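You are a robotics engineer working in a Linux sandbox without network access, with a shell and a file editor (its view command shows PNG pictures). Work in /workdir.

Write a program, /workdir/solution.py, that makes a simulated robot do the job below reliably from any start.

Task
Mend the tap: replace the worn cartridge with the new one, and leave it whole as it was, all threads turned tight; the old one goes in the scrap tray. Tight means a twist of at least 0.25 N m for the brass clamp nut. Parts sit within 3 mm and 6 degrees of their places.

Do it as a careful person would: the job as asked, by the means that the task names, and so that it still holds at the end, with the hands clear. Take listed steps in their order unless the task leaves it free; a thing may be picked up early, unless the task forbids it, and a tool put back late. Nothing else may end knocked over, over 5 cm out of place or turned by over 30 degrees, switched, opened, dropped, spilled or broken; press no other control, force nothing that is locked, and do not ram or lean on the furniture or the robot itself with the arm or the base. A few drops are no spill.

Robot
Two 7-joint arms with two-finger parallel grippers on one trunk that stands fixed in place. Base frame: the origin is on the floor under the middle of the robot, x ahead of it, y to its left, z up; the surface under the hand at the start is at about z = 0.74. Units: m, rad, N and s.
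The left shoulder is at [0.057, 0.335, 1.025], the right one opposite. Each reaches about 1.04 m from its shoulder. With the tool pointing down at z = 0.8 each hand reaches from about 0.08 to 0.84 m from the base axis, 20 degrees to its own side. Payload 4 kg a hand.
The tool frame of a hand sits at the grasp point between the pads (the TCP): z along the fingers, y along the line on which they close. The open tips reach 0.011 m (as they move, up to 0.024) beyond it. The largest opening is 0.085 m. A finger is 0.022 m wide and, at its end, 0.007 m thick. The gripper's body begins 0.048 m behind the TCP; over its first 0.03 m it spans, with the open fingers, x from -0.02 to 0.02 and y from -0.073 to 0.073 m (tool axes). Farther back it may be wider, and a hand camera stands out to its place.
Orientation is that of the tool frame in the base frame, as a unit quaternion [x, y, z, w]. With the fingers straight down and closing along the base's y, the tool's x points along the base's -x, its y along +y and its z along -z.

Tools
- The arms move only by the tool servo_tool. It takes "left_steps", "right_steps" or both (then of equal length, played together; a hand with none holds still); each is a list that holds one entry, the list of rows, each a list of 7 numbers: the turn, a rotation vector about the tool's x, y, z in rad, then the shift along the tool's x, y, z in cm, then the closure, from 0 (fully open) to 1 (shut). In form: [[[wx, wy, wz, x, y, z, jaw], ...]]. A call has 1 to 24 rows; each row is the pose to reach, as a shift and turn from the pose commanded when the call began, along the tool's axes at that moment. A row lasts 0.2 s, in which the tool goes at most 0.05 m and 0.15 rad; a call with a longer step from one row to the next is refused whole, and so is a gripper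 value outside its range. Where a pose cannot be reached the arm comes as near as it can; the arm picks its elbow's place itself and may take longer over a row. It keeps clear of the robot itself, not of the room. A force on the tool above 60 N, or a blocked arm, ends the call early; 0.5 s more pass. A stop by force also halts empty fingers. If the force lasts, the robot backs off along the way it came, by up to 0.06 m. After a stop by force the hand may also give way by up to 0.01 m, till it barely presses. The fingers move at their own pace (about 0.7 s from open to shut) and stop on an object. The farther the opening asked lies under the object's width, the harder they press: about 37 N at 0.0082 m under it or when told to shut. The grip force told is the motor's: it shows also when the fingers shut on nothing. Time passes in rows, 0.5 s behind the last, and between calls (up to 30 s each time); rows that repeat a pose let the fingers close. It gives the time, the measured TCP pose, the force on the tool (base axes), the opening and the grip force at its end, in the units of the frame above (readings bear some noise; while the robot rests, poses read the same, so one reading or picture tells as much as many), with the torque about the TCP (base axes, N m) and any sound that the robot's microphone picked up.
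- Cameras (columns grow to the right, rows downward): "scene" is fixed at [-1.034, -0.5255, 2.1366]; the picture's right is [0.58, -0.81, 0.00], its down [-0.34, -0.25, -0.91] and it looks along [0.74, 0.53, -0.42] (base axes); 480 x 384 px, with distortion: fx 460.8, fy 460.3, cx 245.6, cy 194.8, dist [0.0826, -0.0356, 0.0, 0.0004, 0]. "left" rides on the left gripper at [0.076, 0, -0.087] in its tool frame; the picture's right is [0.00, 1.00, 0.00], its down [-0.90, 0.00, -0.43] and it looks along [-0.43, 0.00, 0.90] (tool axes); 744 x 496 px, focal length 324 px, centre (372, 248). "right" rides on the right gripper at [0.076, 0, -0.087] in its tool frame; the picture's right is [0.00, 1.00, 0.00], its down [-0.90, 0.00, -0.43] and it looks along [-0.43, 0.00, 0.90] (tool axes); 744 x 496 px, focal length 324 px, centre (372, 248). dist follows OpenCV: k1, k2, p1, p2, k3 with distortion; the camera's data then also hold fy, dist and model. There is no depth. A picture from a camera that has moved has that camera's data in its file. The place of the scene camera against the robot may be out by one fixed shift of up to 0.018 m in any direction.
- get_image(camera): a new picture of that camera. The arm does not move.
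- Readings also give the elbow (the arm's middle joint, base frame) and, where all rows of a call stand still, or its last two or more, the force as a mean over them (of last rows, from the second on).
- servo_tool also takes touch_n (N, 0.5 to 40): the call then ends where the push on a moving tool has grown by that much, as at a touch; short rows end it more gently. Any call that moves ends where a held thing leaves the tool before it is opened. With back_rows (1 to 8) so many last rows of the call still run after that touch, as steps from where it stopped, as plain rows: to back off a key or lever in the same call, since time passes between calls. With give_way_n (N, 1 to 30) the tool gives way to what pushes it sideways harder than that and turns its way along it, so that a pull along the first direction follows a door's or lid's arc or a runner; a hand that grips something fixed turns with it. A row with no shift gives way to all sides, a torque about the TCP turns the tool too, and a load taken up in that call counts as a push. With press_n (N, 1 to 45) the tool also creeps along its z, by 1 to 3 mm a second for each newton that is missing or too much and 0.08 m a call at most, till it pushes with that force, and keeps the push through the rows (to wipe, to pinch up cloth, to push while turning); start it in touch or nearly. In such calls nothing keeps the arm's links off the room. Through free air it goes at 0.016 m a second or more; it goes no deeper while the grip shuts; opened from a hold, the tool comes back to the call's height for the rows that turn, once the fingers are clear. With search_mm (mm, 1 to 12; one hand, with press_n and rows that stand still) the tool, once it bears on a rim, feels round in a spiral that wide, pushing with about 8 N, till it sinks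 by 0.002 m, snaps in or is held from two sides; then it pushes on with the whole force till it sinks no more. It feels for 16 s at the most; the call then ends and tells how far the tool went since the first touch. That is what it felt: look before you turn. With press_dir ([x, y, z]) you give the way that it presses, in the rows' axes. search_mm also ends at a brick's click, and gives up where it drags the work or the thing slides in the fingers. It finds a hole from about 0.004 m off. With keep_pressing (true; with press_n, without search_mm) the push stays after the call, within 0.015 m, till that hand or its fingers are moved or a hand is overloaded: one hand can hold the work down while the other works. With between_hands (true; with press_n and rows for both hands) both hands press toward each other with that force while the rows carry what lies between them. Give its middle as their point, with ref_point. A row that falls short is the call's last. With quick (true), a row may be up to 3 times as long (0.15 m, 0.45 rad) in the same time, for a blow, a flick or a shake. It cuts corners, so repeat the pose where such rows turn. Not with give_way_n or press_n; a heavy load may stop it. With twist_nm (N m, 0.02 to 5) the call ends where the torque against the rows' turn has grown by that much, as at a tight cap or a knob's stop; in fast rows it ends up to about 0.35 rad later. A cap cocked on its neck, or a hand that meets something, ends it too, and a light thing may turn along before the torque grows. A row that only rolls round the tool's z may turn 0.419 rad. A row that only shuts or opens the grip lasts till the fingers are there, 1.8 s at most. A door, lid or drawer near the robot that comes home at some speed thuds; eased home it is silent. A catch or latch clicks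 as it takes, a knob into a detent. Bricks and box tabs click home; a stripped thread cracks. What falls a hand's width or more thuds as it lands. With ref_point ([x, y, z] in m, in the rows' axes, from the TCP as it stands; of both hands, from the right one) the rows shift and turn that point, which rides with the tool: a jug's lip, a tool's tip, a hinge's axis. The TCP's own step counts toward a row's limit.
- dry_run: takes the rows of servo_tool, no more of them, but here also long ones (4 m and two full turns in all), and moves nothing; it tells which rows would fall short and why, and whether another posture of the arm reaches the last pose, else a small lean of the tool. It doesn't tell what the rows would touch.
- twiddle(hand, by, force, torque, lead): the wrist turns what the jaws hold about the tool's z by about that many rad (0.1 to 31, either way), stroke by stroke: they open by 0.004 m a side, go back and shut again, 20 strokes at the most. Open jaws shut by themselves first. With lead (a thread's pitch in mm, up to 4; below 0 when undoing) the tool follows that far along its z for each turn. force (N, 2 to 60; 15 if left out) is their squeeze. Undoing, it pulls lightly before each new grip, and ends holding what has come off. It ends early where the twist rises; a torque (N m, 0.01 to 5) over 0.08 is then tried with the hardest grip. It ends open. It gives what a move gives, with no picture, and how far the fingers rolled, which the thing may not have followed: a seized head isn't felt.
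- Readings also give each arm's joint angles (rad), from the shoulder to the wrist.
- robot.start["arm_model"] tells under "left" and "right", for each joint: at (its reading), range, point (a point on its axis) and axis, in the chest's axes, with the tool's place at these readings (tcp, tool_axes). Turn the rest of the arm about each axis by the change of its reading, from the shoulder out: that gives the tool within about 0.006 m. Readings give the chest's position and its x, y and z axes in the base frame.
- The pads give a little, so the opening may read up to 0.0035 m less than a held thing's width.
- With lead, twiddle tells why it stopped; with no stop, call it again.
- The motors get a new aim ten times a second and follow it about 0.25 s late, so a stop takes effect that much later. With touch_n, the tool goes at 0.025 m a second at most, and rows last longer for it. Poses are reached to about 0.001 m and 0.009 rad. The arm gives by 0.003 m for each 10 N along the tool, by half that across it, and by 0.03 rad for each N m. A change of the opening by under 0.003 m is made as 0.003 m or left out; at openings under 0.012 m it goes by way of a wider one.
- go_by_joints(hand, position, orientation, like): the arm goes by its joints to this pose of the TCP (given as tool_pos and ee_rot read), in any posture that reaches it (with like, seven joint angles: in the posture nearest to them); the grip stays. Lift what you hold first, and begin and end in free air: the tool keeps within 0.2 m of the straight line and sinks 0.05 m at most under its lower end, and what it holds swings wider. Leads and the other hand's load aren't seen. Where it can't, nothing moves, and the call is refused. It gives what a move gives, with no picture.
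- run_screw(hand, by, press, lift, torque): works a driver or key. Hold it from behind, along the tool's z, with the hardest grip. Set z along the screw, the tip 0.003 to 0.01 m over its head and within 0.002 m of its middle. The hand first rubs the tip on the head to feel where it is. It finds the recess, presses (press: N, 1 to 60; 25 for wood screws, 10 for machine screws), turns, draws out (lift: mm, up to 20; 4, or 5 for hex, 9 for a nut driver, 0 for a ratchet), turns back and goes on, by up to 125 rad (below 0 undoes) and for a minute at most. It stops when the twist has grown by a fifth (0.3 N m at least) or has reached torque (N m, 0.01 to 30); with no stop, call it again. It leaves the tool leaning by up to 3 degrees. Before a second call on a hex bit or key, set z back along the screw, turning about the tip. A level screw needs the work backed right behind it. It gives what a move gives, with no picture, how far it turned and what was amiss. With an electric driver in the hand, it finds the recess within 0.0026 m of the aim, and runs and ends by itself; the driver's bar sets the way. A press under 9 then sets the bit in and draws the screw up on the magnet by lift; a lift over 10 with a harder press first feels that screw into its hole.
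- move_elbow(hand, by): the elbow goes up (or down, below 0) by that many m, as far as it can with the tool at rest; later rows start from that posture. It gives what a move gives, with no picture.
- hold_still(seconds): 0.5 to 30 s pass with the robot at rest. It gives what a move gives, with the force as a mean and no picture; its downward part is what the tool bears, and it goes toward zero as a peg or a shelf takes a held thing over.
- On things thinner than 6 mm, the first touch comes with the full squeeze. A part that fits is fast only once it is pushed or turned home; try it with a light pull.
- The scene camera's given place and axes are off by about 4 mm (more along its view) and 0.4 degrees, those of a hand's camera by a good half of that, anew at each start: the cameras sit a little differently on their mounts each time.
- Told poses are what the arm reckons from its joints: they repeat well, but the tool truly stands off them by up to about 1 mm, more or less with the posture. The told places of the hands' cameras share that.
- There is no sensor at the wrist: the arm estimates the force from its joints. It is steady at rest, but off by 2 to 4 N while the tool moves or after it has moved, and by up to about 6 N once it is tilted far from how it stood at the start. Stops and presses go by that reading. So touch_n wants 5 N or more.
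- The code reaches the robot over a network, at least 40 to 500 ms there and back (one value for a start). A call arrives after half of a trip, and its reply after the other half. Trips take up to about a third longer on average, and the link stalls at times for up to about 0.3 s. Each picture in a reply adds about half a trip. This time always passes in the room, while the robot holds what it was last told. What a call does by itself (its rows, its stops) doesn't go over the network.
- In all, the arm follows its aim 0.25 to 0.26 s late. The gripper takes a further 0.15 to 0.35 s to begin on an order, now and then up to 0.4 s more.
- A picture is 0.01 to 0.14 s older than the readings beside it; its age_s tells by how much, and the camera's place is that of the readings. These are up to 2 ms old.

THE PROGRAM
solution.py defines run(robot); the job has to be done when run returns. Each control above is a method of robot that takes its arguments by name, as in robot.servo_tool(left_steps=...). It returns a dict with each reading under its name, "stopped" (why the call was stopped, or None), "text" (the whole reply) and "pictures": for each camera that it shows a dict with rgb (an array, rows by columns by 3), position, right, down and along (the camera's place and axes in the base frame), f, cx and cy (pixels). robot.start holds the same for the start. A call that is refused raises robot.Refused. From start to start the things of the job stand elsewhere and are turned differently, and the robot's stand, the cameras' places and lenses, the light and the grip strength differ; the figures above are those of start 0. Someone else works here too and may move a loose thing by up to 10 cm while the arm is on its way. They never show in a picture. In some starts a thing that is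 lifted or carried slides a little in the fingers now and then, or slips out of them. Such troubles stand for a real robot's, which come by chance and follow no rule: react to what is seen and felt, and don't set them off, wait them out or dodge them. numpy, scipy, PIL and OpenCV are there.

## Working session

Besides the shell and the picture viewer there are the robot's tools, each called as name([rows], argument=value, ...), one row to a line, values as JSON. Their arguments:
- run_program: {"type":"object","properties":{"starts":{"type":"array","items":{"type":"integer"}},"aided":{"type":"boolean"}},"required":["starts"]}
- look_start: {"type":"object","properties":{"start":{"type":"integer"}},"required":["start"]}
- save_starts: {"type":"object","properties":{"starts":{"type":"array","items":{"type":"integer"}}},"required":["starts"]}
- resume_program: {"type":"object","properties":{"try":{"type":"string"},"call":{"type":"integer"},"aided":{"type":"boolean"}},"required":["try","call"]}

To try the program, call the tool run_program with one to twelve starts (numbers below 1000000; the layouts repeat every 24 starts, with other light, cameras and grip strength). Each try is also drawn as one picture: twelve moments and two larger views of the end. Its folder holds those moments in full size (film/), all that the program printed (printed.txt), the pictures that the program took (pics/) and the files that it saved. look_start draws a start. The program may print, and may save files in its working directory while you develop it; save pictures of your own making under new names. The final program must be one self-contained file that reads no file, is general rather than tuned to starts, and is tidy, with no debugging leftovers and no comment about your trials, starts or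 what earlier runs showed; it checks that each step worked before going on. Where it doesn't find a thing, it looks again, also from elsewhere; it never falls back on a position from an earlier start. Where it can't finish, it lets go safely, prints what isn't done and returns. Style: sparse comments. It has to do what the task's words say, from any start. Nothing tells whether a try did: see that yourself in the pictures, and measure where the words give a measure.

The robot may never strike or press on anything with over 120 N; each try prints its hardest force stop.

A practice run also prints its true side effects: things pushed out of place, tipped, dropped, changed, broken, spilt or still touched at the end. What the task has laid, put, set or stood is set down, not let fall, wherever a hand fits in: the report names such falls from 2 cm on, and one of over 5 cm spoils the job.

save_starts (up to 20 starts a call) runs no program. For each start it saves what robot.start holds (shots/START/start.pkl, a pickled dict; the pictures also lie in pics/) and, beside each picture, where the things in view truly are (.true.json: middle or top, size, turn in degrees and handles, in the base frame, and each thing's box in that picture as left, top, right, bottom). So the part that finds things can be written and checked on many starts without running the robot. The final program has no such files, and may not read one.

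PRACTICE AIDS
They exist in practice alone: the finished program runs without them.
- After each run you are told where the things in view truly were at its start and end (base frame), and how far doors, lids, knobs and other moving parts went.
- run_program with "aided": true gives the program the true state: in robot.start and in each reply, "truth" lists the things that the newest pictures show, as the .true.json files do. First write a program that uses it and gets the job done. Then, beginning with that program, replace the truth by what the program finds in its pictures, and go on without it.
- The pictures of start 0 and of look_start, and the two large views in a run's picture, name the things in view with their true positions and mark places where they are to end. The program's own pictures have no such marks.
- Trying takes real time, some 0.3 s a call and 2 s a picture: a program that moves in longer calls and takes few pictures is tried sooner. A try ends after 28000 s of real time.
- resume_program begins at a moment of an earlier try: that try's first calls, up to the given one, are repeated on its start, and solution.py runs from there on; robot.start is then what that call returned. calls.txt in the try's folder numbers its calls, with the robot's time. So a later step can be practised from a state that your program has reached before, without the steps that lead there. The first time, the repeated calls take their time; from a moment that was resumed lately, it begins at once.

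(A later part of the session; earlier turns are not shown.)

View /workdir/v/sheet0.png

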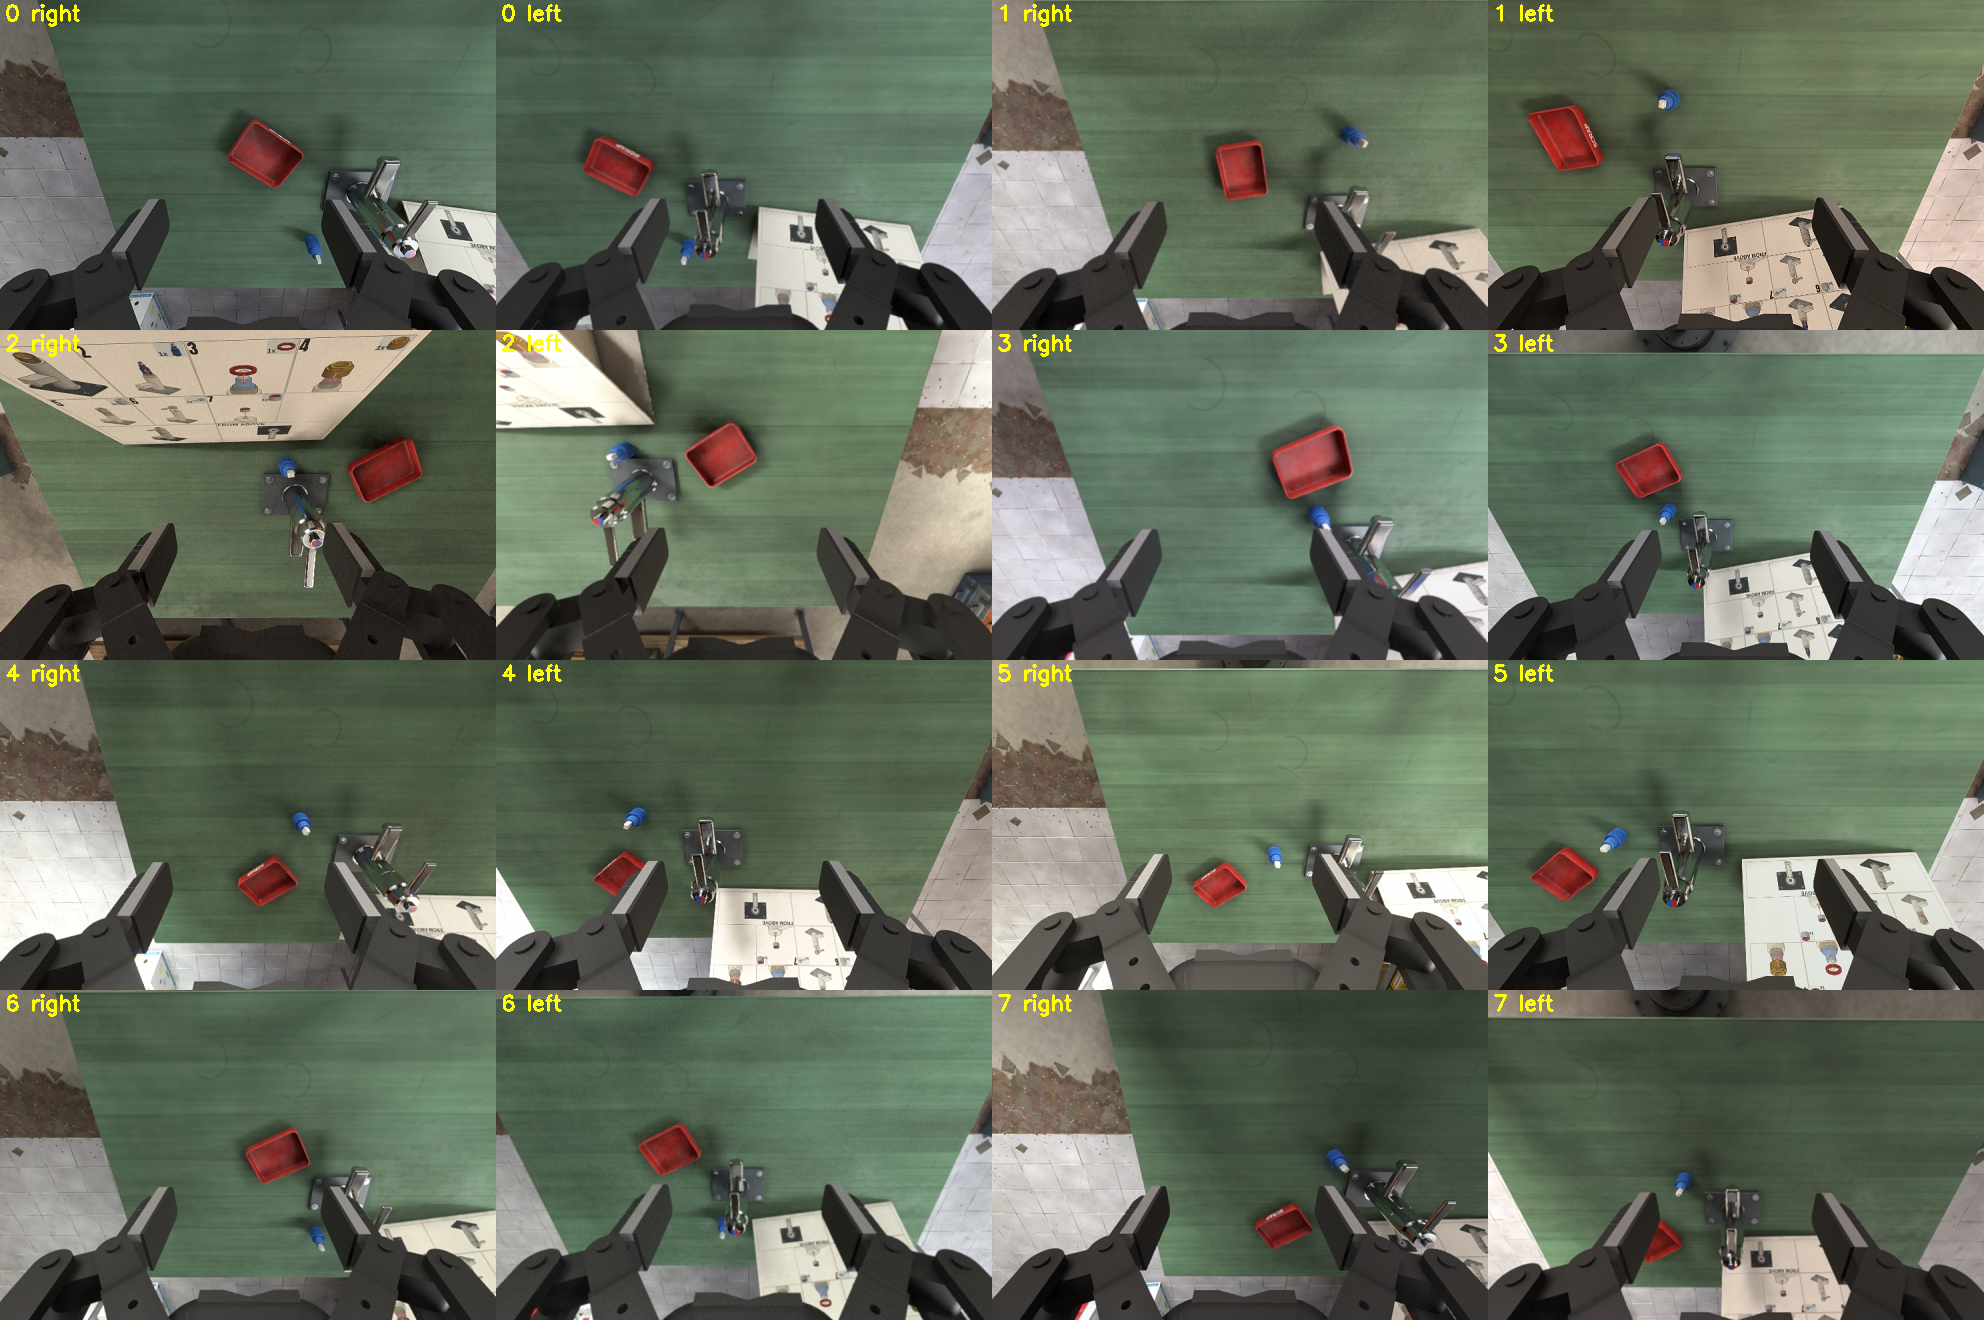

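View /workdir/v/scene.png

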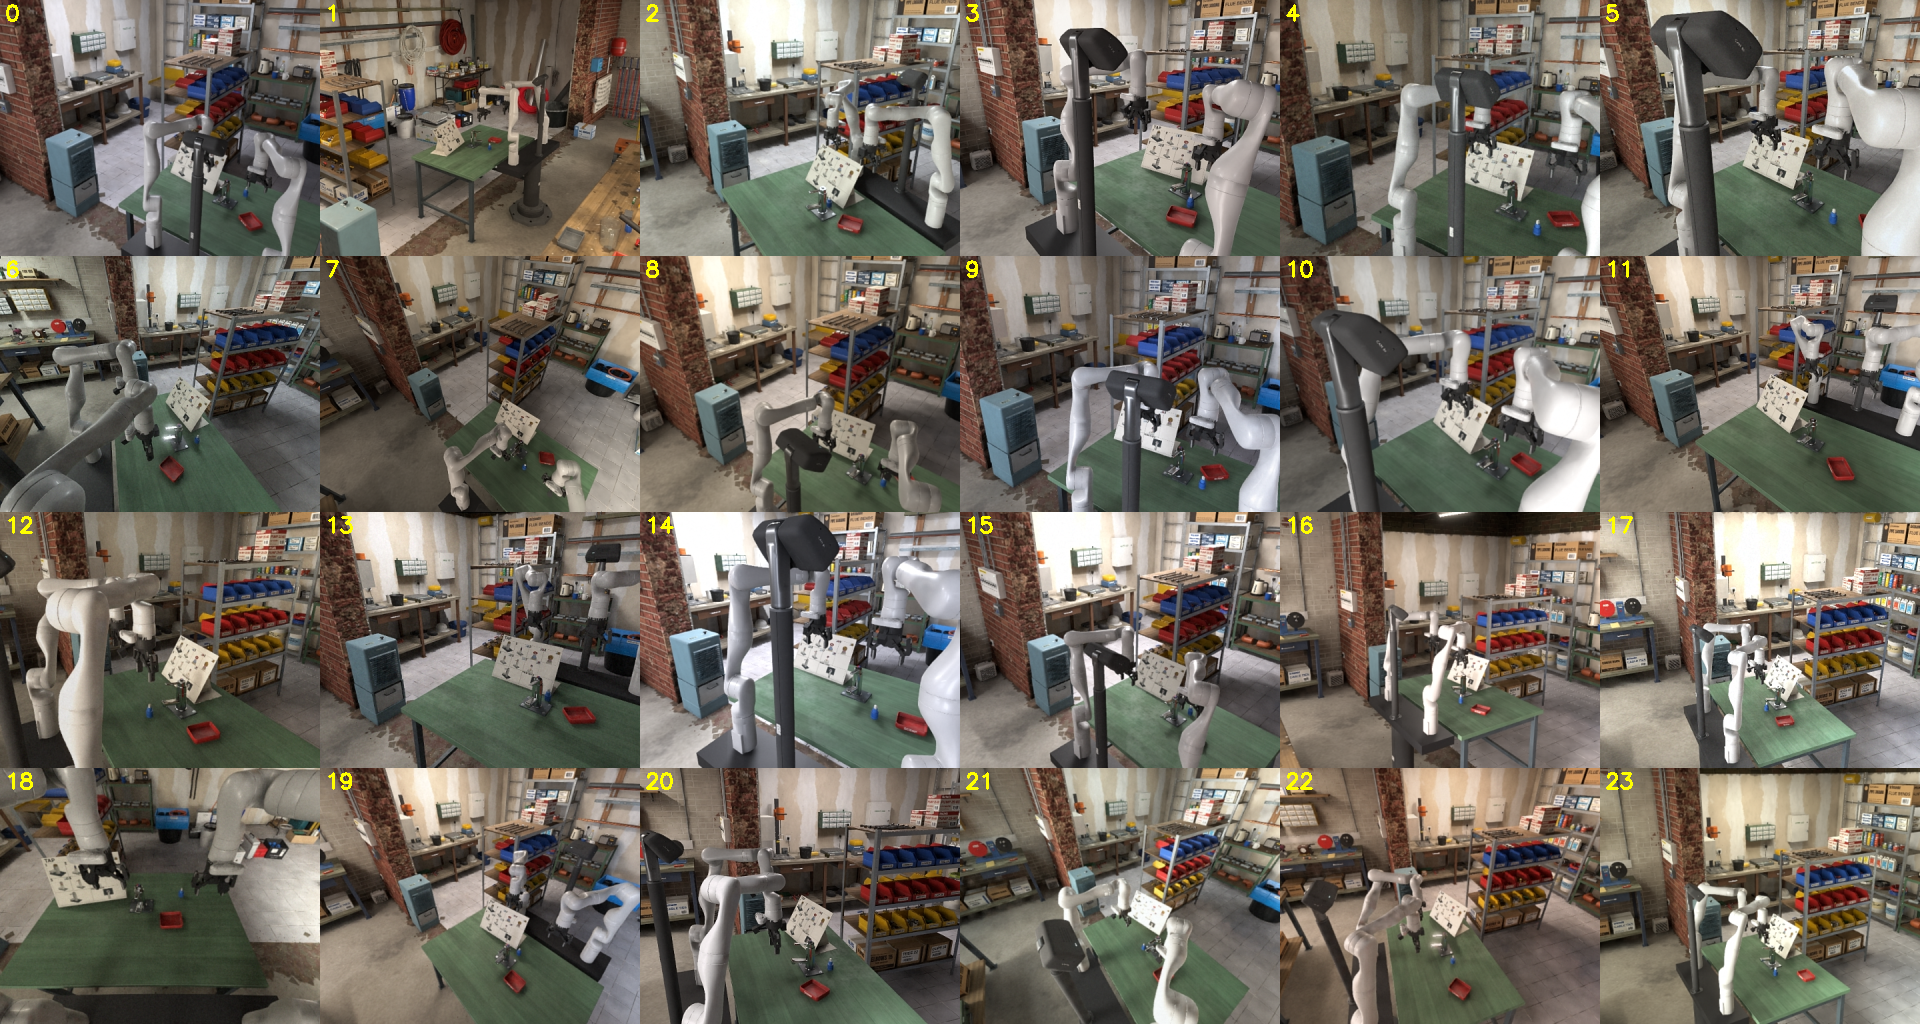

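```bash
cd /workdir; cat > lib0.py <<'EOF'
import numpy as np, cv2, pickle
from scipy.spatial.transform import Rotation as Rot, Slerp

def down(yaw=0.0):
    return Rot.from_euler('z', yaw) * Rot.from_quat([0, 1, 0, 0])

class Bot:
    def __init__(s, robot):
        s.r = robot
        s.last = robot.start
        s.cmd = {h: (np.array(s.last[h+'_tool_pos']), Rot.from_quat(s.last[h+'_ee_rot'])) for h in ('left','right')}
        s.jaw = {h: 0.0 if s.last[h+'_width']>0.08 else 1.0 for h in ('left','right')}
        s.n = 0
    def pose(s,h):
        return np.array(s.last[h+'_tool_pos']), Rot.from_quat(s.last[h+'_ee_rot'])
    def sync(s,h): s.cmd[h]=s.pose(h)
    def move(s,h,p=None,R=None,jaw=None,step=0.04,rstep=0.14,hold=0,**kw):
        p0,R0=s.cmd[h]
        p=p0 if p is None else np.array(p,float); R=R0 if R is None else R
        if jaw is not None: s.jaw[h]=jaw
        rv=(R0.inv()*R).as_rotvec()
        n=max(1,int(np.ceil(max(np.linalg.norm(p-p0)/step,np.linalg.norm(rv)/rstep))))
        poses=[(p0+(p-p0)*k/n,R0*Rot.from_rotvec(rv*k/n)) for k in range(1,n+1)]+[(p,R)]*hold
        for i in range(0,len(poses),24):
            pa,Ra=s.cmd[h]
            rows=[[*map(float,(Ra.inv()*Rk).as_rotvec()),*map(float,Ra.inv().apply(pk-pa)*100),float(s.jaw[h])] for pk,Rk in poses[i:i+24]]
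            s.last=s.r.servo_tool(**{h+'_steps':[rows]},**kw)
            s.cmd[h]=poses[i:i+24][-1]
            if s.last['stopped']:
                print('STOP',s.last['stopped']); s.sync(h); break
        return s.last
    def pic(s,h,name=None):
        r=s.r.get_image(camera=h)
        p=r['pictures'][h]
        if name:
            cv2.imwrite(f'{name}.png',p['rgb'][...,::-1]); pickle.dump((p,r.get('truth'),{k:v for k,v in r.items() if k not in('pictures','truth')}),open(f'{name}.pkl','wb'))
        return p
def cam_pose(eye,target,up=(0,0,1),flip=False):
    eye=np.array(eye,float); a=np.array(target,float)-eye; a/=np.linalg.norm(a)
    r=np.cross(a,up); r/=np.linalg.norm(r)
    if flip: r=-r
    d=np.cross(a,r)
    Ct=np.array([[0,1,0],[-0.9026,0,-0.4305],[-0.4305,0,0.9026]]).T
    R=Rot.from_matrix(np.array([r,d,a]).T@Ct.T)
    return eye-R.apply([0.076,0,-0.087]),R
EOF
cat lib0.py > solution.py; cat >> solution.py <<'EOF'
def run(robot):
    b=Bot(robot)
    print(robot.start.keys()); print(robot.start.get('truth'))
    print([a for a in dir(robot) if not a.startswith('_')])
    # start 2: leaflet at (0.334,-0.265), facing +x
    r=b.move('right',[0.52,-0.27,1.12]); print(r['text']); print(r.keys(), r['pictures'].keys())
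    for i,(e,t) in enumerate([((0.56,-0.27,1.08),(0.334,-0.265,0.873)),((0.50,-0.37,1.06),(0.30,-0.37,0.92)),((0.50,-0.17,1.06),(0.30,-0.17,0.92)),((0.53,-0.37,1.0),(0.36,-0.37,0.83)),((0.53,-0.2,1.02),(0.36,-0.2,0.83))]):
        p,R=cam_pose(e,t)
        print(p,R.as_quat())
        r=b.move('right',p,R); print(r['text'])
        b.pic('right',f'leaf{i}')
EOF
```

```text
(no output)
```

run_program(starts=[2], aided=true)

```text
start 2: the program ran to its end; ended at 13 s after 11 calls; force stops 0; side effects: none; picture: runs/003_start2/film.png
truly, at the start (base frame, m): new cartridge middle [0.48, -0.125, 0.777], turned 8.0 degrees; chrome shroud middle [0.555, -0.1, 0.87], turned 90.0 degrees; tap lever middle [0.594, -0.1, 0.908], turned 90.0 degrees; hot and cold button middle [0.555, -0.1, 0.92], turned 90.0 degrees; scrap tray top [0.49, 0.088, 0.744], turned 122.0 degrees; tap leaflet middle [0.334, -0.265, 0.873], turned 91.0 degrees; scrap tray middle [0.49, 0.088, 0.754], turned 122.0 degrees
truly, at the end (base frame, m): new cartridge middle [0.48, -0.125, 0.777], turned 8.0 degrees; chrome shroud middle [0.555, -0.1, 0.87], turned 90.0 degrees; tap lever middle [0.594, -0.1, 0.908], turned 90.0 degrees; hot and cold button middle [0.555, -0.1, 0.92], turned 90.0 degrees; scrap tray top [0.49, 0.088, 0.744], turned 122.0 degrees; tap leaflet middle [0.334, -0.265, 0.873], turned 91.0 degrees; scrap tray middle [0.49, 0.088, 0.754], turned 122.0 degrees
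 7.2
left_tool_pos: [0.4389, 0.1372, 1.138]
left_ee_rot: [0.0, 1.0, 0.0, 0.001]
left_wrist_force: [0.5, -0.1, 0.2]
left_ft_torque: [-0.01, 0.2, 0.01]
left_width: 0.0853
left_grasp_force: 0.0
left_joint angles: [0.133, 0.305, -0.497, 1.237, 0.145, 1.632, 2.541]
left_elbow: [0.183, 0.3199, 1.4271]
right_tool_pos: [0.4708, -0.1731, 1.0091]
right_ee_rot: [-0.001, 0.957, -0.007, -0.29]
right_wrist_force: [2.1, 0.8, 1.0]
right_ft_torque: [0.0, 0.32, -0.03]
right_width: 0.0853
right_grasp_force: 0.1
right_joint angles: [0.098, 0.815, -0.407, 0.967, 0.054, 1.948, 2.681]
right_elbow: [0.3639, -0.3062, 1.3151]
right joints allow a turn about the tool's z of: [6.109, -0.698]
chest position: [0.0, -0.0001, 1.0248]
chest axes: [[1.0, 0.0, 0.0], [0.0, 1.0, 0.0], [0.0, 0.0, 1.0]]
[ 0.47336116 -0.37        0.89931712] [ 0.          0.81664627  0.         -0.57713851]
clock: 9.9
left_tool_pos: [0.439, 0.1373, 1.1378]
left_ee_rot: [0.0, 1.0, 0.0, 0.0]
left_wrist_force: [1.0, -0.2, 0.4]
left_ft_torque: [0.0, 0.21, -0.08]
left_width: 0.0853
left_grasp_force: 0.1
left_joint angles: [0.133, 0.305, -0.497, 1.237, 0.145, 1.632, 2.541]
left_elbow: [0.184, 0.32, 1.427]
right_tool_pos: [0.5559, -0.3711, 0.9967]
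right_ee_rot: [-0.001, 0.978, -0.007, -0.208]
right_wrist_force: [2.5, -1.4, 1.3]
right_ft_torque: [0.3, 0.3, -0.16]
right_width: 0.0853
right_grasp_force: 0.1
right_joint angles: [-0.202, 0.86, -0.393, 0.829, 0.272, 1.913, 3.056]
right_elbow: [0.3699, -0.3998, 1.3008]
right joints allow a turn about the tool's z of: [6.283, 0.0]
chest position: [0.0, -0.0001, 1.0248]
chest axes: [[1.0, 0.0, 0.0], [0.0, 1.0, 0.0], [0.0, 0.0, 1.0]]
[ 0.47903324 -0.2         0.91633038] [ 0.          0.83234498  0.         -0.55425791]
clock: 12.4
left_tool_pos: [0.439, 0.1373, 1.1379]
left_ee_rot: [0.0, 1.0, 0.0, 0.0]
left_wrist_force: [0.9, 0.0, 0.3]
left_ft_torque: [0.06, 0.26, -0.15]
left_width: 0.0853
left_grasp_force: 0.1
left_joint angles: [0.133, 0.305, -0.497, 1.237, 0.145, 1.632, 2.541]
left_elbow: [0.184, 0.32, 1.427]
right_tool_pos: [0.5463, -0.2025, 1.01]
right_ee_rot: [-0.002, 0.984, -0.006, -0.18]
right_wrist_force: [2.4, 0.5, 0.5]
right_ft_torque: [-0.05, 0.46, 0.01]
right_width: 0.0853
right_grasp_force: 0.0
right_joint angles: [0.051, 0.822, -0.44, 0.852, 0.194, 1.861, 2.752]
right_elbow: [0.3662, -0.32, 1.313]
right joints allow a turn about the tool's z of: [6.283, -0.349]
chest position: [0.0, -0.0001, 1.0248]
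chest axes: [[1.0, 0.0, 0.0], [0.0, 1.0, 0.0], [0.0, 0.0, 1.0]]
```

```bash
cd /workdir; ls -R runs/003_start2; head -40 runs/003_start2/printed.txt; cat runs/003_start2/calls.txt; cd runs/003_start2; python3 -c "
import cv2,numpy as np
a=[cv2.imread(f'leaf{i}.png') for i in range(3)]
cv2.imwrite('../../v/a.png',np.vstack([cv2.resize(x[:380],None,fx=2,fy=2,interpolation=cv2.INTER_CUBIC) for x in a[:2]]))"
```

```text
runs/003_start2:
calls.txt
film
film.png
leaf0.pkl
leaf0.png
leaf1.pkl
leaf1.png
leaf2.pkl
leaf2.png
leaf3.pkl
leaf3.png
leaf4.pkl
leaf4.png
pics
printed.txt
solution.py

runs/003_start2/film:
00_0s.png
01_0s.png
02_7s.png
03_7s.png
04_7s.png
05_7s.png
06_12s.png
07_12s.png
08_12s.png
09_12s.png
10_13s.png
11_13s.png

runs/003_start2/pics:
000_left.json
000_left.png
000_right.json
000_right.png
000_scene.json
000_scene.png
003_right.json
003_right.png
005_right.json
005_right.png
008_right.json
008_right.png
010_right.json
010_right.png
013_right.json
013_right.png
dict_keys(['stopped', 'text', 'clock', 'left_tool_pos', 'left_ee_rot', 'left_wrist_force', 'left_ft_torque', 'left_width', 'left_grasp_force', 'left_joint angles', 'left_elbow', 'right_tool_pos', 'right_ee_rot', 'right_wrist_force', 'right_ft_torque', 'right_width', 'right_grasp_force', 'right_joint angles', 'right_elbow', 'chest position', 'chest axes', 'truth', 'pictures', 'arm_model'])
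[{'name': 'new cartridge', 'centre': [0.48, -0.125, 0.777], 'size': [0.035, 0.035, 0.073], 'yaw': 8.0, 'tilt': 0, 'foot_top_z': [0.74, 0.813]}, {'name': 'chrome shroud', 'centre': [0.555, -0.1, 0.87], 'size': [0.054, 0.054, 0.04], 'yaw': 90.0, 'tilt': 0, 'foot_top_z': [0.85, 0.89]}, {'name': 'tap lever', 'centre': [0.594, -0.1, 0.908], 'size': [0.044, 0.123, 0.035], 'yaw': 90.0, 'tilt': 0, 'foot_top_z': [0.89, 0.926]}, {'name': 'hot and cold button', 'centre': [0.555, -0.1, 0.92], 'size': [0.018, 0.018, 0.011], 'yaw': 90.0, 'tilt': 0, 'foot_top_z': [0.914, 0.925]}, {'name': 'scrap tray', 'top': [0.49, 0.088, 0.744], 'size': [0.124, 0.094], 'yaw': 122.0}, {'name': 'tap leaflet', 'centre': [0.334, -0.265, 0.873], 'size': [0.42, 0.193, 0.265], 'yaw': 91.0, 'tilt': 0, 'foot_top_z': [0.74, 1.005]}, {'name': 'scrap tray', 'centre': [0.49, 0.088, 0.754], 'size': [0.13, 0.1, 0.028], 'yaw': 122.0, 'tilt': 0, 'foot_top_z': [0.74, 0.768]}]
['Refused', 'start']
clock: 1.4
left_tool_pos: [0.4389, 0.1373, 1.1379]
left_ee_rot: [0.0, 1.0, 0.0, 0.001]
left_wrist_force: [0.2, 0.4, 0.3]
left_ft_torque: [-0.04, 0.05, 0.02]
left_width: 0.0853
left_grasp_force: 0.1
left_joint angles: [0.133, 0.305, -0.497, 1.237, 0.145, 1.632, 2.541]
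left_elbow: [0.1833, 0.32, 1.427]
right_tool_pos: [0.5198, -0.2696, 1.1196]
right_ee_rot: [0.001, 1.0, 0.002, -0.002]
right_wrist_force: [0.3, 1.2, 0.2]
right_ft_torque: [-0.17, 0.04, -0.05]
right_width: 0.0853
right_grasp_force: 0.0
right_joint angles: [-0.407, 0.527, -1.007, 1.145, 0.438, 1.684, 2.662]
right_elbow: [0.2471, -0.4199, 1.3911]
right joints allow a turn about the tool's z of: [6.109, -0.698]
chest position: [0.0, -0.0001, 1.0248]
chest axes: [[1.0, 0.0, 0.0], [0.0, 1.0, 0.0], [0.0, 0.0, 1.0]]
dict_keys(['stopped', 'text', 'clock', 'left_tool_pos', 'left_ee_rot', 'left_wrist_force', 'left_ft_torque', 'left_width', 'left_grasp_force', 'left_joint angles', 'left_elbow', 'right_tool_pos', 'right_ee_rot', 'right_wrist_force', 'right_ft_torque', 'right_width', 'right_grasp_force', 'right_joint angles', 'right_elbow', "right joints allow a turn about the tool's z of", 'chest position', 'chest axes', 'truth', 'pictures']) dict_keys([])
[ 0.49900487 -0.26865055  0.98190427] [ 0.00888952  0.80371131  0.00658013 -0.59491664]
clock: 3.2
left_tool_pos: [0.439, 0.1373, 1.1378]
left_ee_rot: [0.0, 1.0, 0.0, 0.0]
left_wrist_force: [0.7, 0.5, 0.3]
left_ft_torque: [-0.14, 0.15, 0.04]
left_width: 0.0853
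left_grasp_force: 0.1
left_joint angles: [0.133, 0.307, -0.497, 1.237, 0.145, 1.632, 2.541]
left_elbow: [0.1842, 0.32, 1.4271]
right_tool_pos: [0.5121, -0.2694, 1.0706]
right_ee_rot: [0.006, 0.974, 0.002, -0.227]
right_wrist_force: [1.4, 1.4, 0.6]
right_ft_torque: [-0.13, 0.26, -0.11]
right_width: 0.0853
right_grasp_force: 0.1
1 1.4 s servo_tool
2 3.2 s servo_tool
3 3.3 s get_image
4 4.8 s servo_tool
5 4.8 s get_image
6 7.2 s servo_tool
7 7.3 s get_image
8 9.9 s servo_tool
9 10.0 s get_image
10 12.4 s servo_tool
11 12.5 s get_image
```

View /workdir/v/a.png

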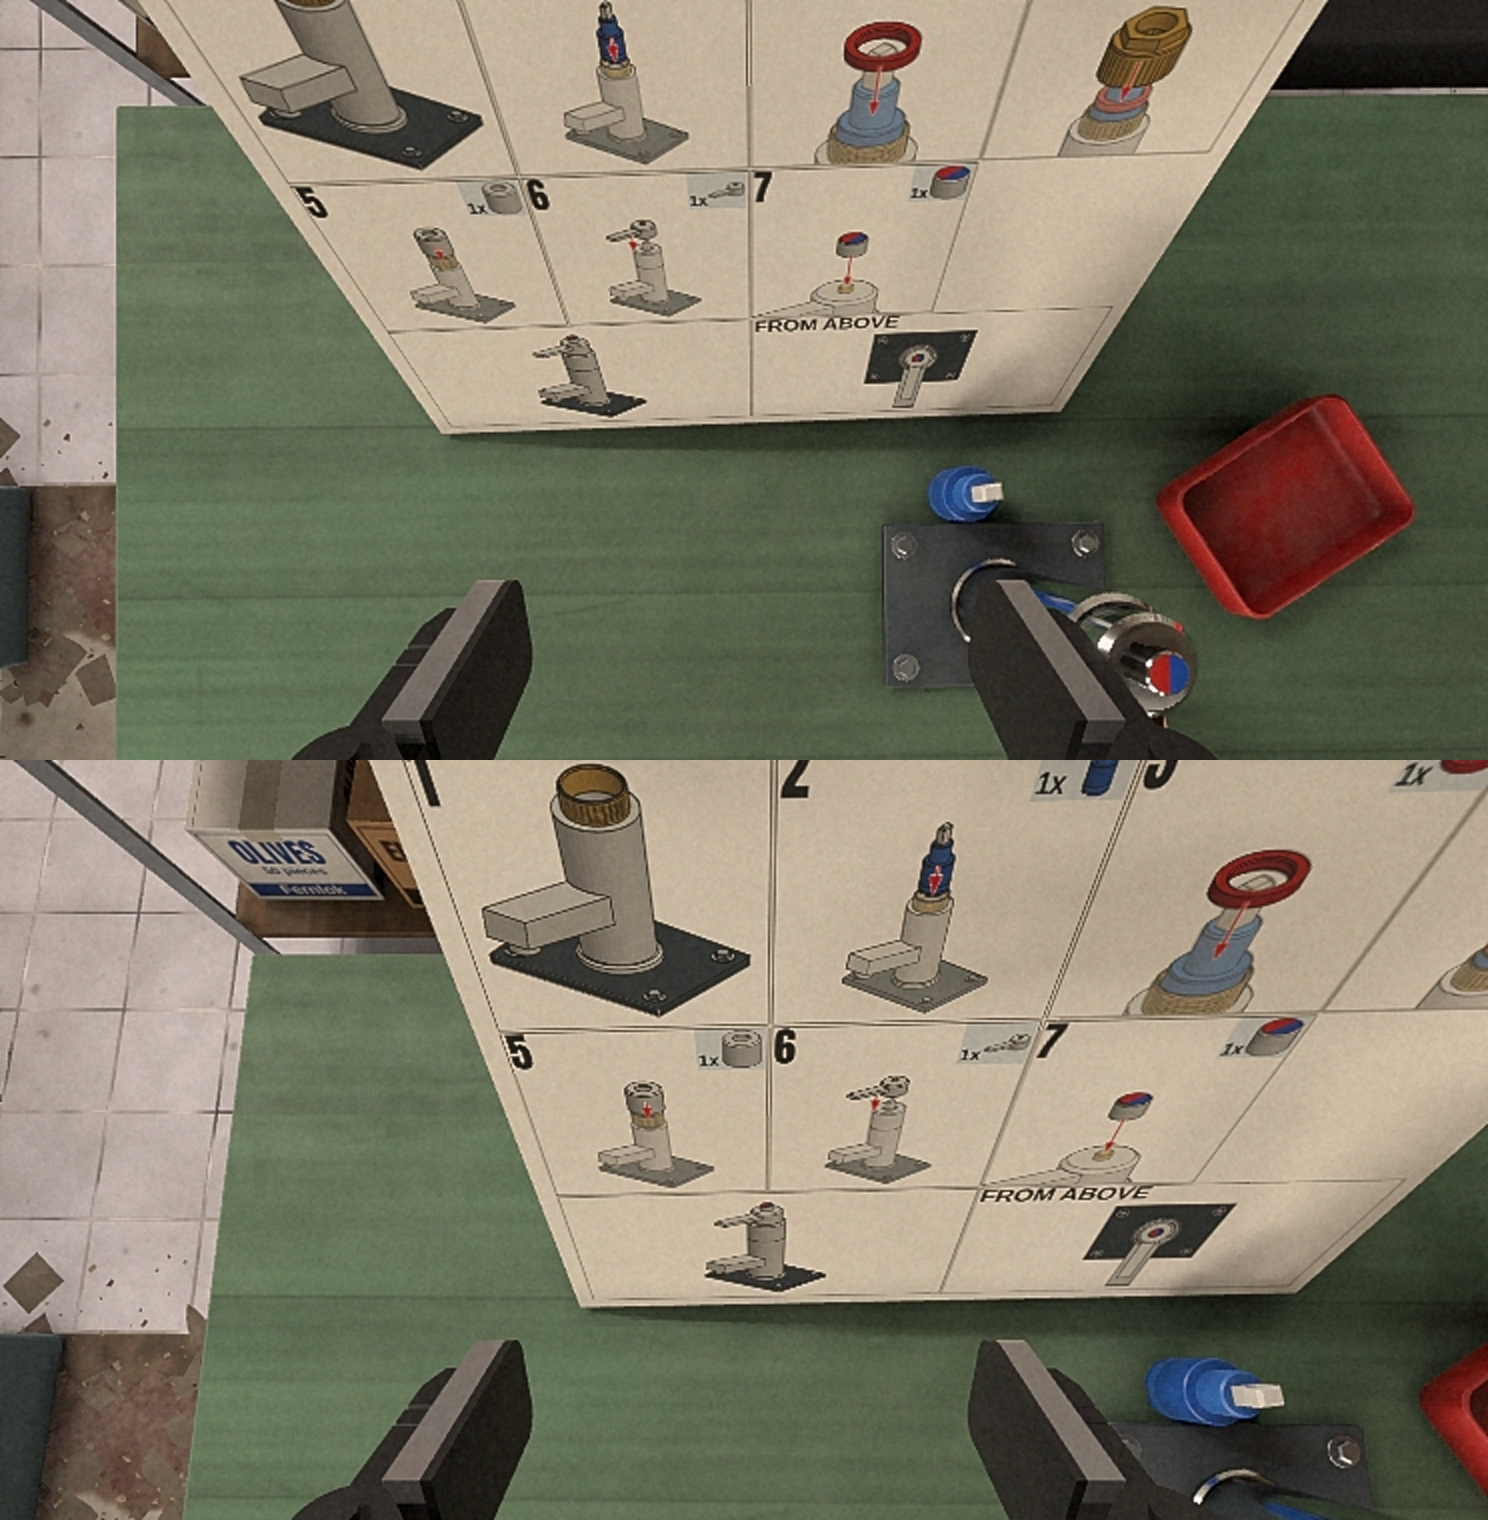

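```bash
cd /workdir/runs/003_start2; python3 -c "
import cv2,numpy as np
a=[cv2.imread(f'leaf{i}.png') for i in range(5)]
cv2.imwrite('../../v/a.png',np.vstack([cv2.resize(x[:380],None,fx=2,fy=2,interpolation=cv2.INTER_CUBIC) for x in (a[2],a[4])]))"
```

```text
(no output)
```

View /workdir/v/a.png

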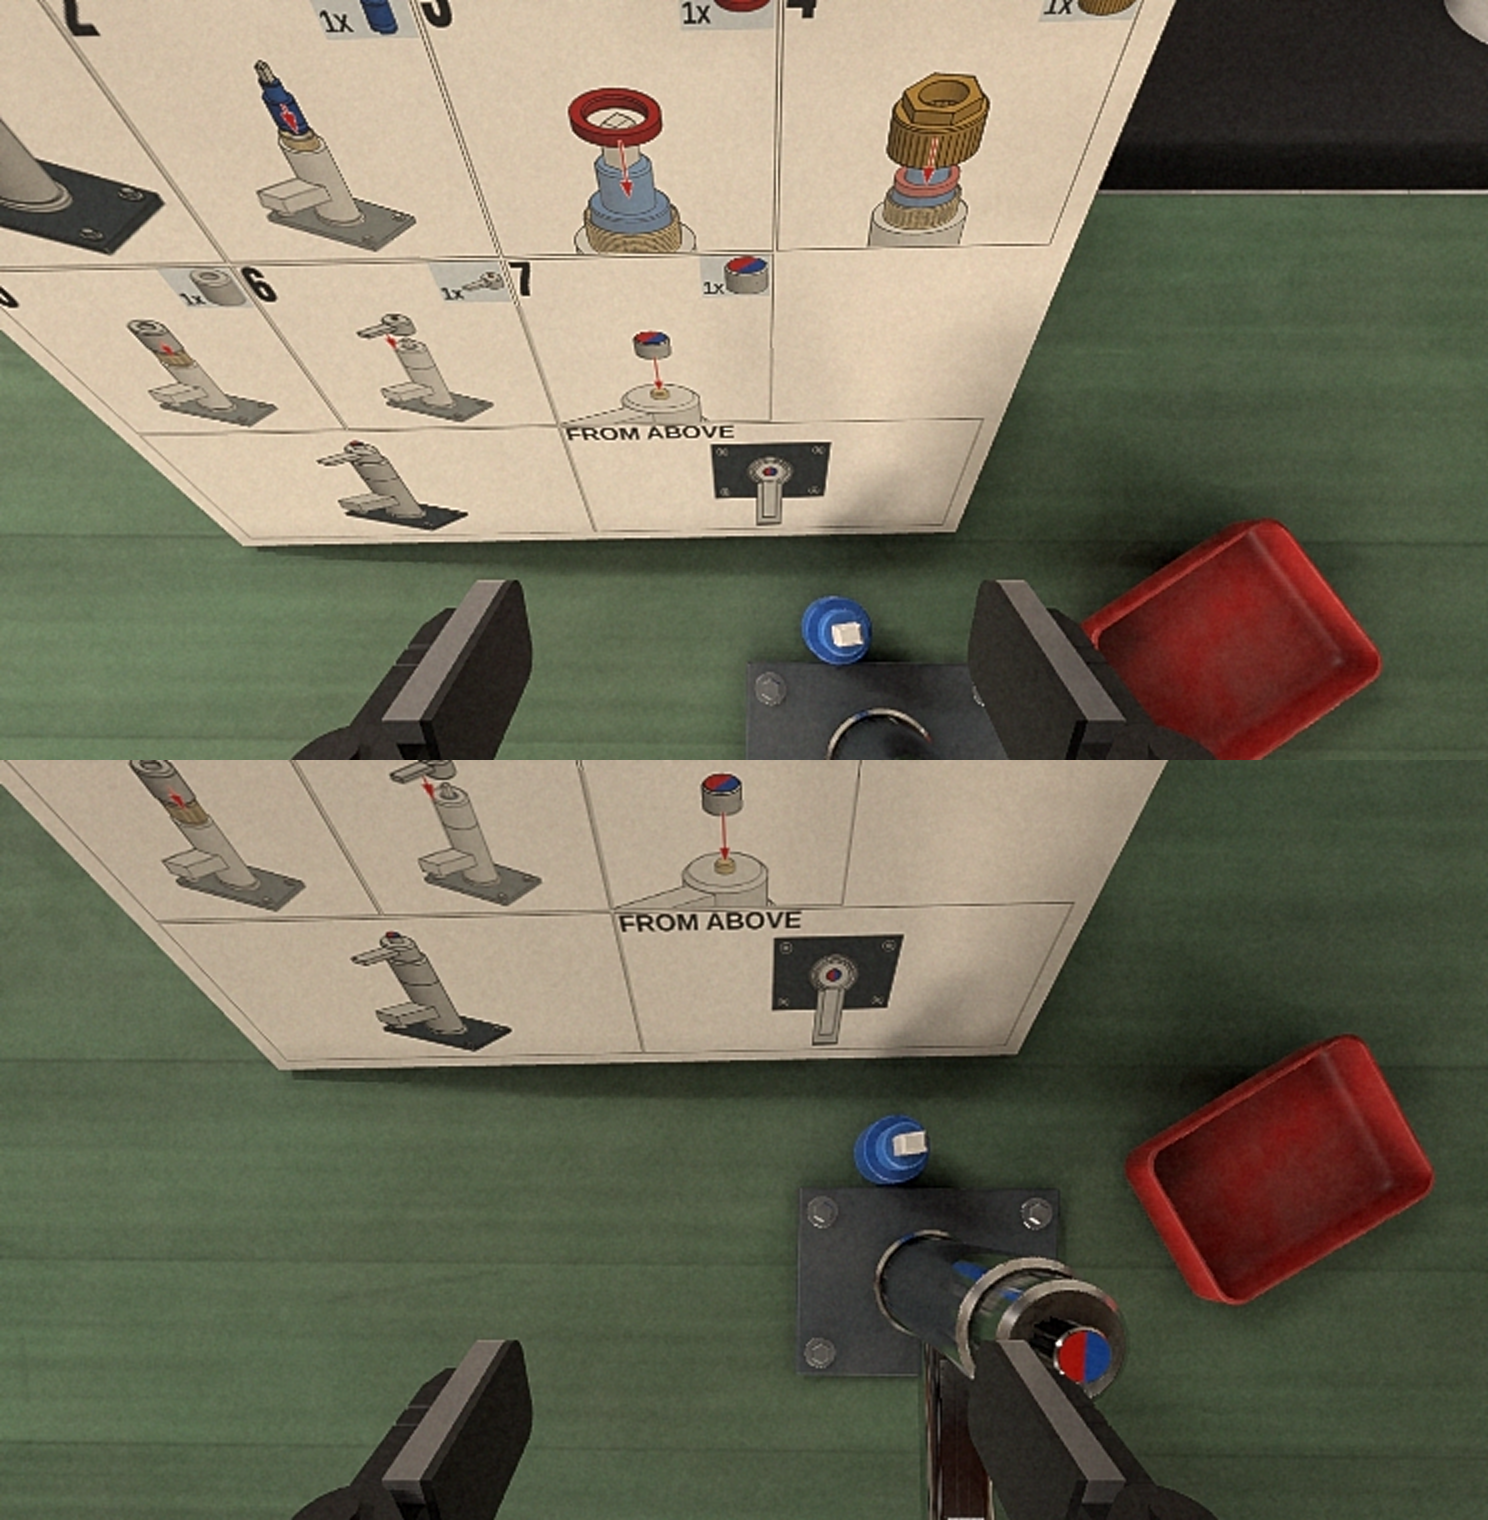

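```bash
cd /workdir; cat >> lib0.py <<'EOF'
def rep(b,h,tag=''):
    r=b.last
    print(tag,'t',r['clock'],'p',r[h+'_tool_pos'],'q',r[h+'_ee_rot'],'F',r[h+'_wrist_force'],'T',r[h+'_ft_torque'],'w',r[h+'_width'],'g',r[h+'_grasp_force'],'stop',r['stopped'])
    ex=[l for l in r['text'].split('\n') if not l.startswith(('left_','right_','clock','chest','left joints','right joints'))]
    if ex: print('     ',ex)
def tr(b):
    for t in b.last.get('truth') or []:
        print('    ',t)
def jaw_for(w): return float(np.clip(1-w/0.085,0,1))
EOF
cat lib0.py > solution.py; cat >> solution.py <<'EOF'
def run(robot):
    b=Bot(robot); h='left'
    b.move('right',[0.35,-0.35,1.12])
    T=np.array([0.645,0.2,0])
    C=np.array([0.434,0.189,0.777])
    views=[(T+[-0.12,0,1.10],T+[0,0,0.92]),(T+[-0.17,0,1.03],T+[0,0,0.93]),(T+[-0.13,-0.13,1.0],T+[0,0,0.93]),(T+[-0.10,-0.19,0.95],T+[0,0,0.92]),(T+[-0.10,-0.19,1.1],T+[0,0,0.92]),
           (C+[-0.03,0,0.2],C),(C+[-0.13,0,0.13],C+[0,0,0.04]),(C+[-0.03,-0.15,0.12],C+[0,0,0.04])]
    for i,(e,t) in enumerate(views):
        p,R=cam_pose(e,t,flip=True)
        print(p,R.as_quat())
        r=b.move(h,p,R); rep(b,h)
        b.pic(h,f'v{i}')
    print(robot.dry_run(left_steps=[[[0,0,0,0,0,-10,0],[0,0,0,-90,0,-10,0]]]))
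EOF
```

```text
(no output)
```

run_program(starts=[1], aided=true)

```text
start 1: the program ran to its end; ended at 22 s after 18 calls; force stops 1, the hardest at 78 N; side effects: none; picture: runs/004_start1/film.png
truly, at the start (base frame, m): new cartridge middle [0.434, 0.189, 0.777], turned 77.0 degrees; chrome shroud middle [0.645, 0.2, 0.87], turned -90.0 degrees; tap lever middle [0.606, 0.2, 0.908], turned -90.0 degrees; hot and cold button middle [0.645, 0.2, 0.92], turned -90.0 degrees; scrap tray top [0.518, -0.04, 0.744], turned -171.0 degrees; scrap tray middle [0.518, -0.04, 0.754], turned -171.0 degrees
truly, at the end (base frame, m): new cartridge middle [0.434, 0.189, 0.777], turned 77.0 degrees; chrome shroud middle [0.645, 0.2, 0.87], turned -90.0 degrees; tap lever middle [0.606, 0.2, 0.908], turned -90.0 degrees; scrap tray top [0.518, -0.04, 0.744], turned -171.0 degrees; scrap tray middle [0.518, -0.04, 0.754], turned -171.0 degrees
1 g 0.0 stop None
      ['left hand out of reach, approached as far as the arm can: row 2 (row 2: joint 6, 7 at its end (1 is at the shoulder); short by 0.013 m and 0.07 rad)']
[0.45130115 0.189      0.87160739] [ 0.          0.98905672  0.         -0.14753579]
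STOP stopped in row 9 (left hand): the force on the tool passed its limit at 78 N (the readings are from after the stop); the commanded pose is now the measured one
 t 13.9 p [0.5766, 0.2496, 0.9347] q [0.142, 0.99, 0.003, 0.023] F [2.0, 0.5, 1.5] T [-0.34, 0.19, 0.2] w 0.0856 g 0.8 stop stopped in row 9 (left hand): the force on the tool passed its limit at 78 N (the readings are from after the stop); the commanded pose is now the measured one
      ['stops so far: 1, the hardest at 78 N', 'stopped in row 9 (left hand): the force on the tool passed its limit at 78 N (the readings are from after the stop); the commanded pose is now the measured one']
[0.41319072 0.189      0.86928545] [0.         0.9663631  0.         0.25718156]
 t 15.7 p [0.4136, 0.191, 0.8658] q [0.004, 0.965, 0.008, 0.263] F [0.6, -0.6, -1.3] T [0.16, 0.22, 0.03] w 0.0851 g 0.0 stop None
      ['stops so far: 1, the hardest at 78 N']
[0.42616297 0.14981486 0.87304445] [-0.60141525  0.73360867  0.20060317  0.24469653]
 t 21.9 p [0.4266, 0.151, 0.8686] q [-0.6, 0.731, 0.207, 0.251] F [0.5, 0.7, -1.1] T [0.37, 0.2, -0.06] w 0.0851 g 0.0 stop None
      ['stops so far: 1, the hardest at 78 N']
{'stopped': None, 'text': 'left hand would fall short: row 2 (row 2: joint 4, 5, 6 at its end (1 is at the shoulder); short by 0.209 m and 0.0 rad; no clear posture reaches the last pose from here)', 'left hand would fall short': 'row 2 (row 2: joint 4, 5, 6 at its end (1 is at the shoulder); short by 0.209 m and 0.0 rad; no clear posture reaches the last pose from here)', 'truth': [{'name': 'new cartridge', 'centre': [0.434, 0.189, 0.777], 'size': [0.035, 0.035, 0.073], 'yaw': 77.0, 'tilt': 0, 'foot_top_z': [0.74, 0.813]}, {'name': 'chrome shroud', 'centre': [0.645, 0.2, 0.87], 'size': [0.054, 0.054, 0.04], 'yaw':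 -90.0, 'tilt': 0, 'foot_top_z': [0.85, 0.89]}, {'name': 'tap lever', 'centre': [0.606, 0.2, 0.908], 'size': [0.044, 0.123, 0.035], 'yaw': -90.0, 'tilt': 0, 'foot_top_z': [0.89, 0.926]}, {'name': 'scrap tray', 'top': [0.518, -0.04, 0.744], 'size': [0.124, 0.094], 'yaw': -171.0}, {'name': 'scrap tray', 'centre': [0.518, -0.04, 0.754], 'size': [0.13, 0.1, 0.028], 'yaw': -171.0, 'tilt': 0, 'foot_top_z': [0.74, 0.768]}], 'pictures': {}}
```

```bash
cd /workdir; cat > mont.py <<'EOF'
import sys,cv2,numpy as np
# usage: mont.py out cols scale x0,y0,x1,y1 files...
out,cols,sc,box=sys.argv[1],int(sys.argv[2]),float(sys.argv[3]),[int(v) for v in sys.argv[4].split(',')]
ims=[]
for f in sys.argv[5:]:
    i=cv2.imread(f)[box[1]:box[3],box[0]:box[2]]
    i=cv2.resize(i,None,fx=sc,fy=sc,interpolation=cv2.INTER_CUBIC if sc>1 else cv2.INTER_AREA)
    cv2.putText(i,'/'.join(f.split('/')[-2:])[:-4][-34:],(4,14),0,.45,(0,255,255),1); ims.append(i)
while len(ims)%cols: ims.append(np.zeros_like(ims[0]))
cv2.imwrite(out,np.vstack([np.hstack(ims[k:k+cols]) for k in range(0,len(ims),cols)]))
EOF
python3 mont.py v/a.png 4 1.4 220,60,530,420 runs/004_start1/v?.png; cut -c1-250 runs/004_start1/printed.txt | head -20
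```

```text
[0.61261989 0.2        1.02471551] [0.         0.99744639 0.         0.07141914]
 t 5.0 p [0.6132, 0.2004, 1.0245] q [-0.001, 0.998, 0.001, 0.068] F [0.4, 0.7, -0.3] T [-0.11, 0.23, 0.09] w 0.0851 g 0.0 stop None
[0.58667492 0.2        1.00044137] [0.         0.95621441 0.         0.29266705]
 t 6.7 p [0.5866, 0.2002, 1.001] q [-0.001, 0.956, -0.001, 0.292] F [2.5, -1.3, -0.1] T [0.29, 0.55, 0.15] w 0.0851 g 0.0 stop None
[0.59634866 0.15134866 0.98952181] [-0.35524589  0.85763943  0.14229185  0.34352291]
 t 9.2 p [0.5923, 0.169, 0.9939] q [-0.228, 0.911, 0.091, 0.332] F [0.4, 0.1, -0.7] T [0.13, 0.06, 0.11] w 0.0851 g 0.0 stop None
      ['left hand out of reach, approached as far as the arm can: row 5 (row 5: joint 7 at its end (1 is at the shoulder); short by 0.01 m and 0.157 rad)']
[0.5983199  0.11130781 0.9654504 ] [-0.45518226  0.75394738  0.24481808  0.40550779]
 t 10.1 p [0.5924, 0.1692, 0.9943] q [-0.228, 0.911, 0.09, 0.333] F [0.4, 0.3, -0.9] T [0.12, 0.05, 0.11] w 0.0851 g 0.1 stop None
      ['left hand out of reach, approached as far as the arm can: row 1 (row 1: joint 7 at its end (1 is at the shoulder); short by 0.016 m and 0.122 rad)']
[0.59402321 0.10314409 1.05239849] [-0.5050499   0.83654633  0.10977878  0.18183358]
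 t 11.5 p [0.5976, 0.1717, 1.024] q [-0.231, 0.942, 0.068, 0.234] F [-0.3, 0.5, -1.4] T [0.25, -0.03, -0.05] w 0.0851 g 0.0 stop None
      ['left hand out of reach, approached as far as the arm can: row 2 (row 2: joint 6, 7 at its end (1 is at the shoulder); short by 0.013 m and 0.07 rad)']
[0.45130115 0.189      0.87160739] [ 0.          0.98905672  0.         -0.14753579]
STOP stopped in row 9 (left hand): the force on the tool passed its limit at 78 N (the readings are from after the stop); the commanded pose is now the measured one
 t 13.9 p [0.5766, 0.2496, 0.9347] q [0.142, 0.99, 0.003, 0.023] F [2.0, 0.5, 1.5] T [-0.34, 0.19, 0.2] w 0.0856 g 0.8 stop stopped in row 9 (left hand): the force on the tool passed its limit at 78 N (the readings are from after the stop); the comma
      ['stops so far: 1, the hardest at 78 N', 'stopped in row 9 (left hand): the force on the tool passed its limit at 78 N (the readings are from after the stop); the commanded pose is now the measured one']
[0.41319072 0.189      0.86928545] [0.         0.9663631  0.         0.25718156]
 t 15.7 p [0.4136, 0.191, 0.8658] q [0.004, 0.965, 0.008, 0.263] F [0.6, -0.6, -1.3] T [0.16, 0.22, 0.03] w 0.0851 g 0.0 stop None
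      ['stops so far: 1, the hardest at 78 N']
```

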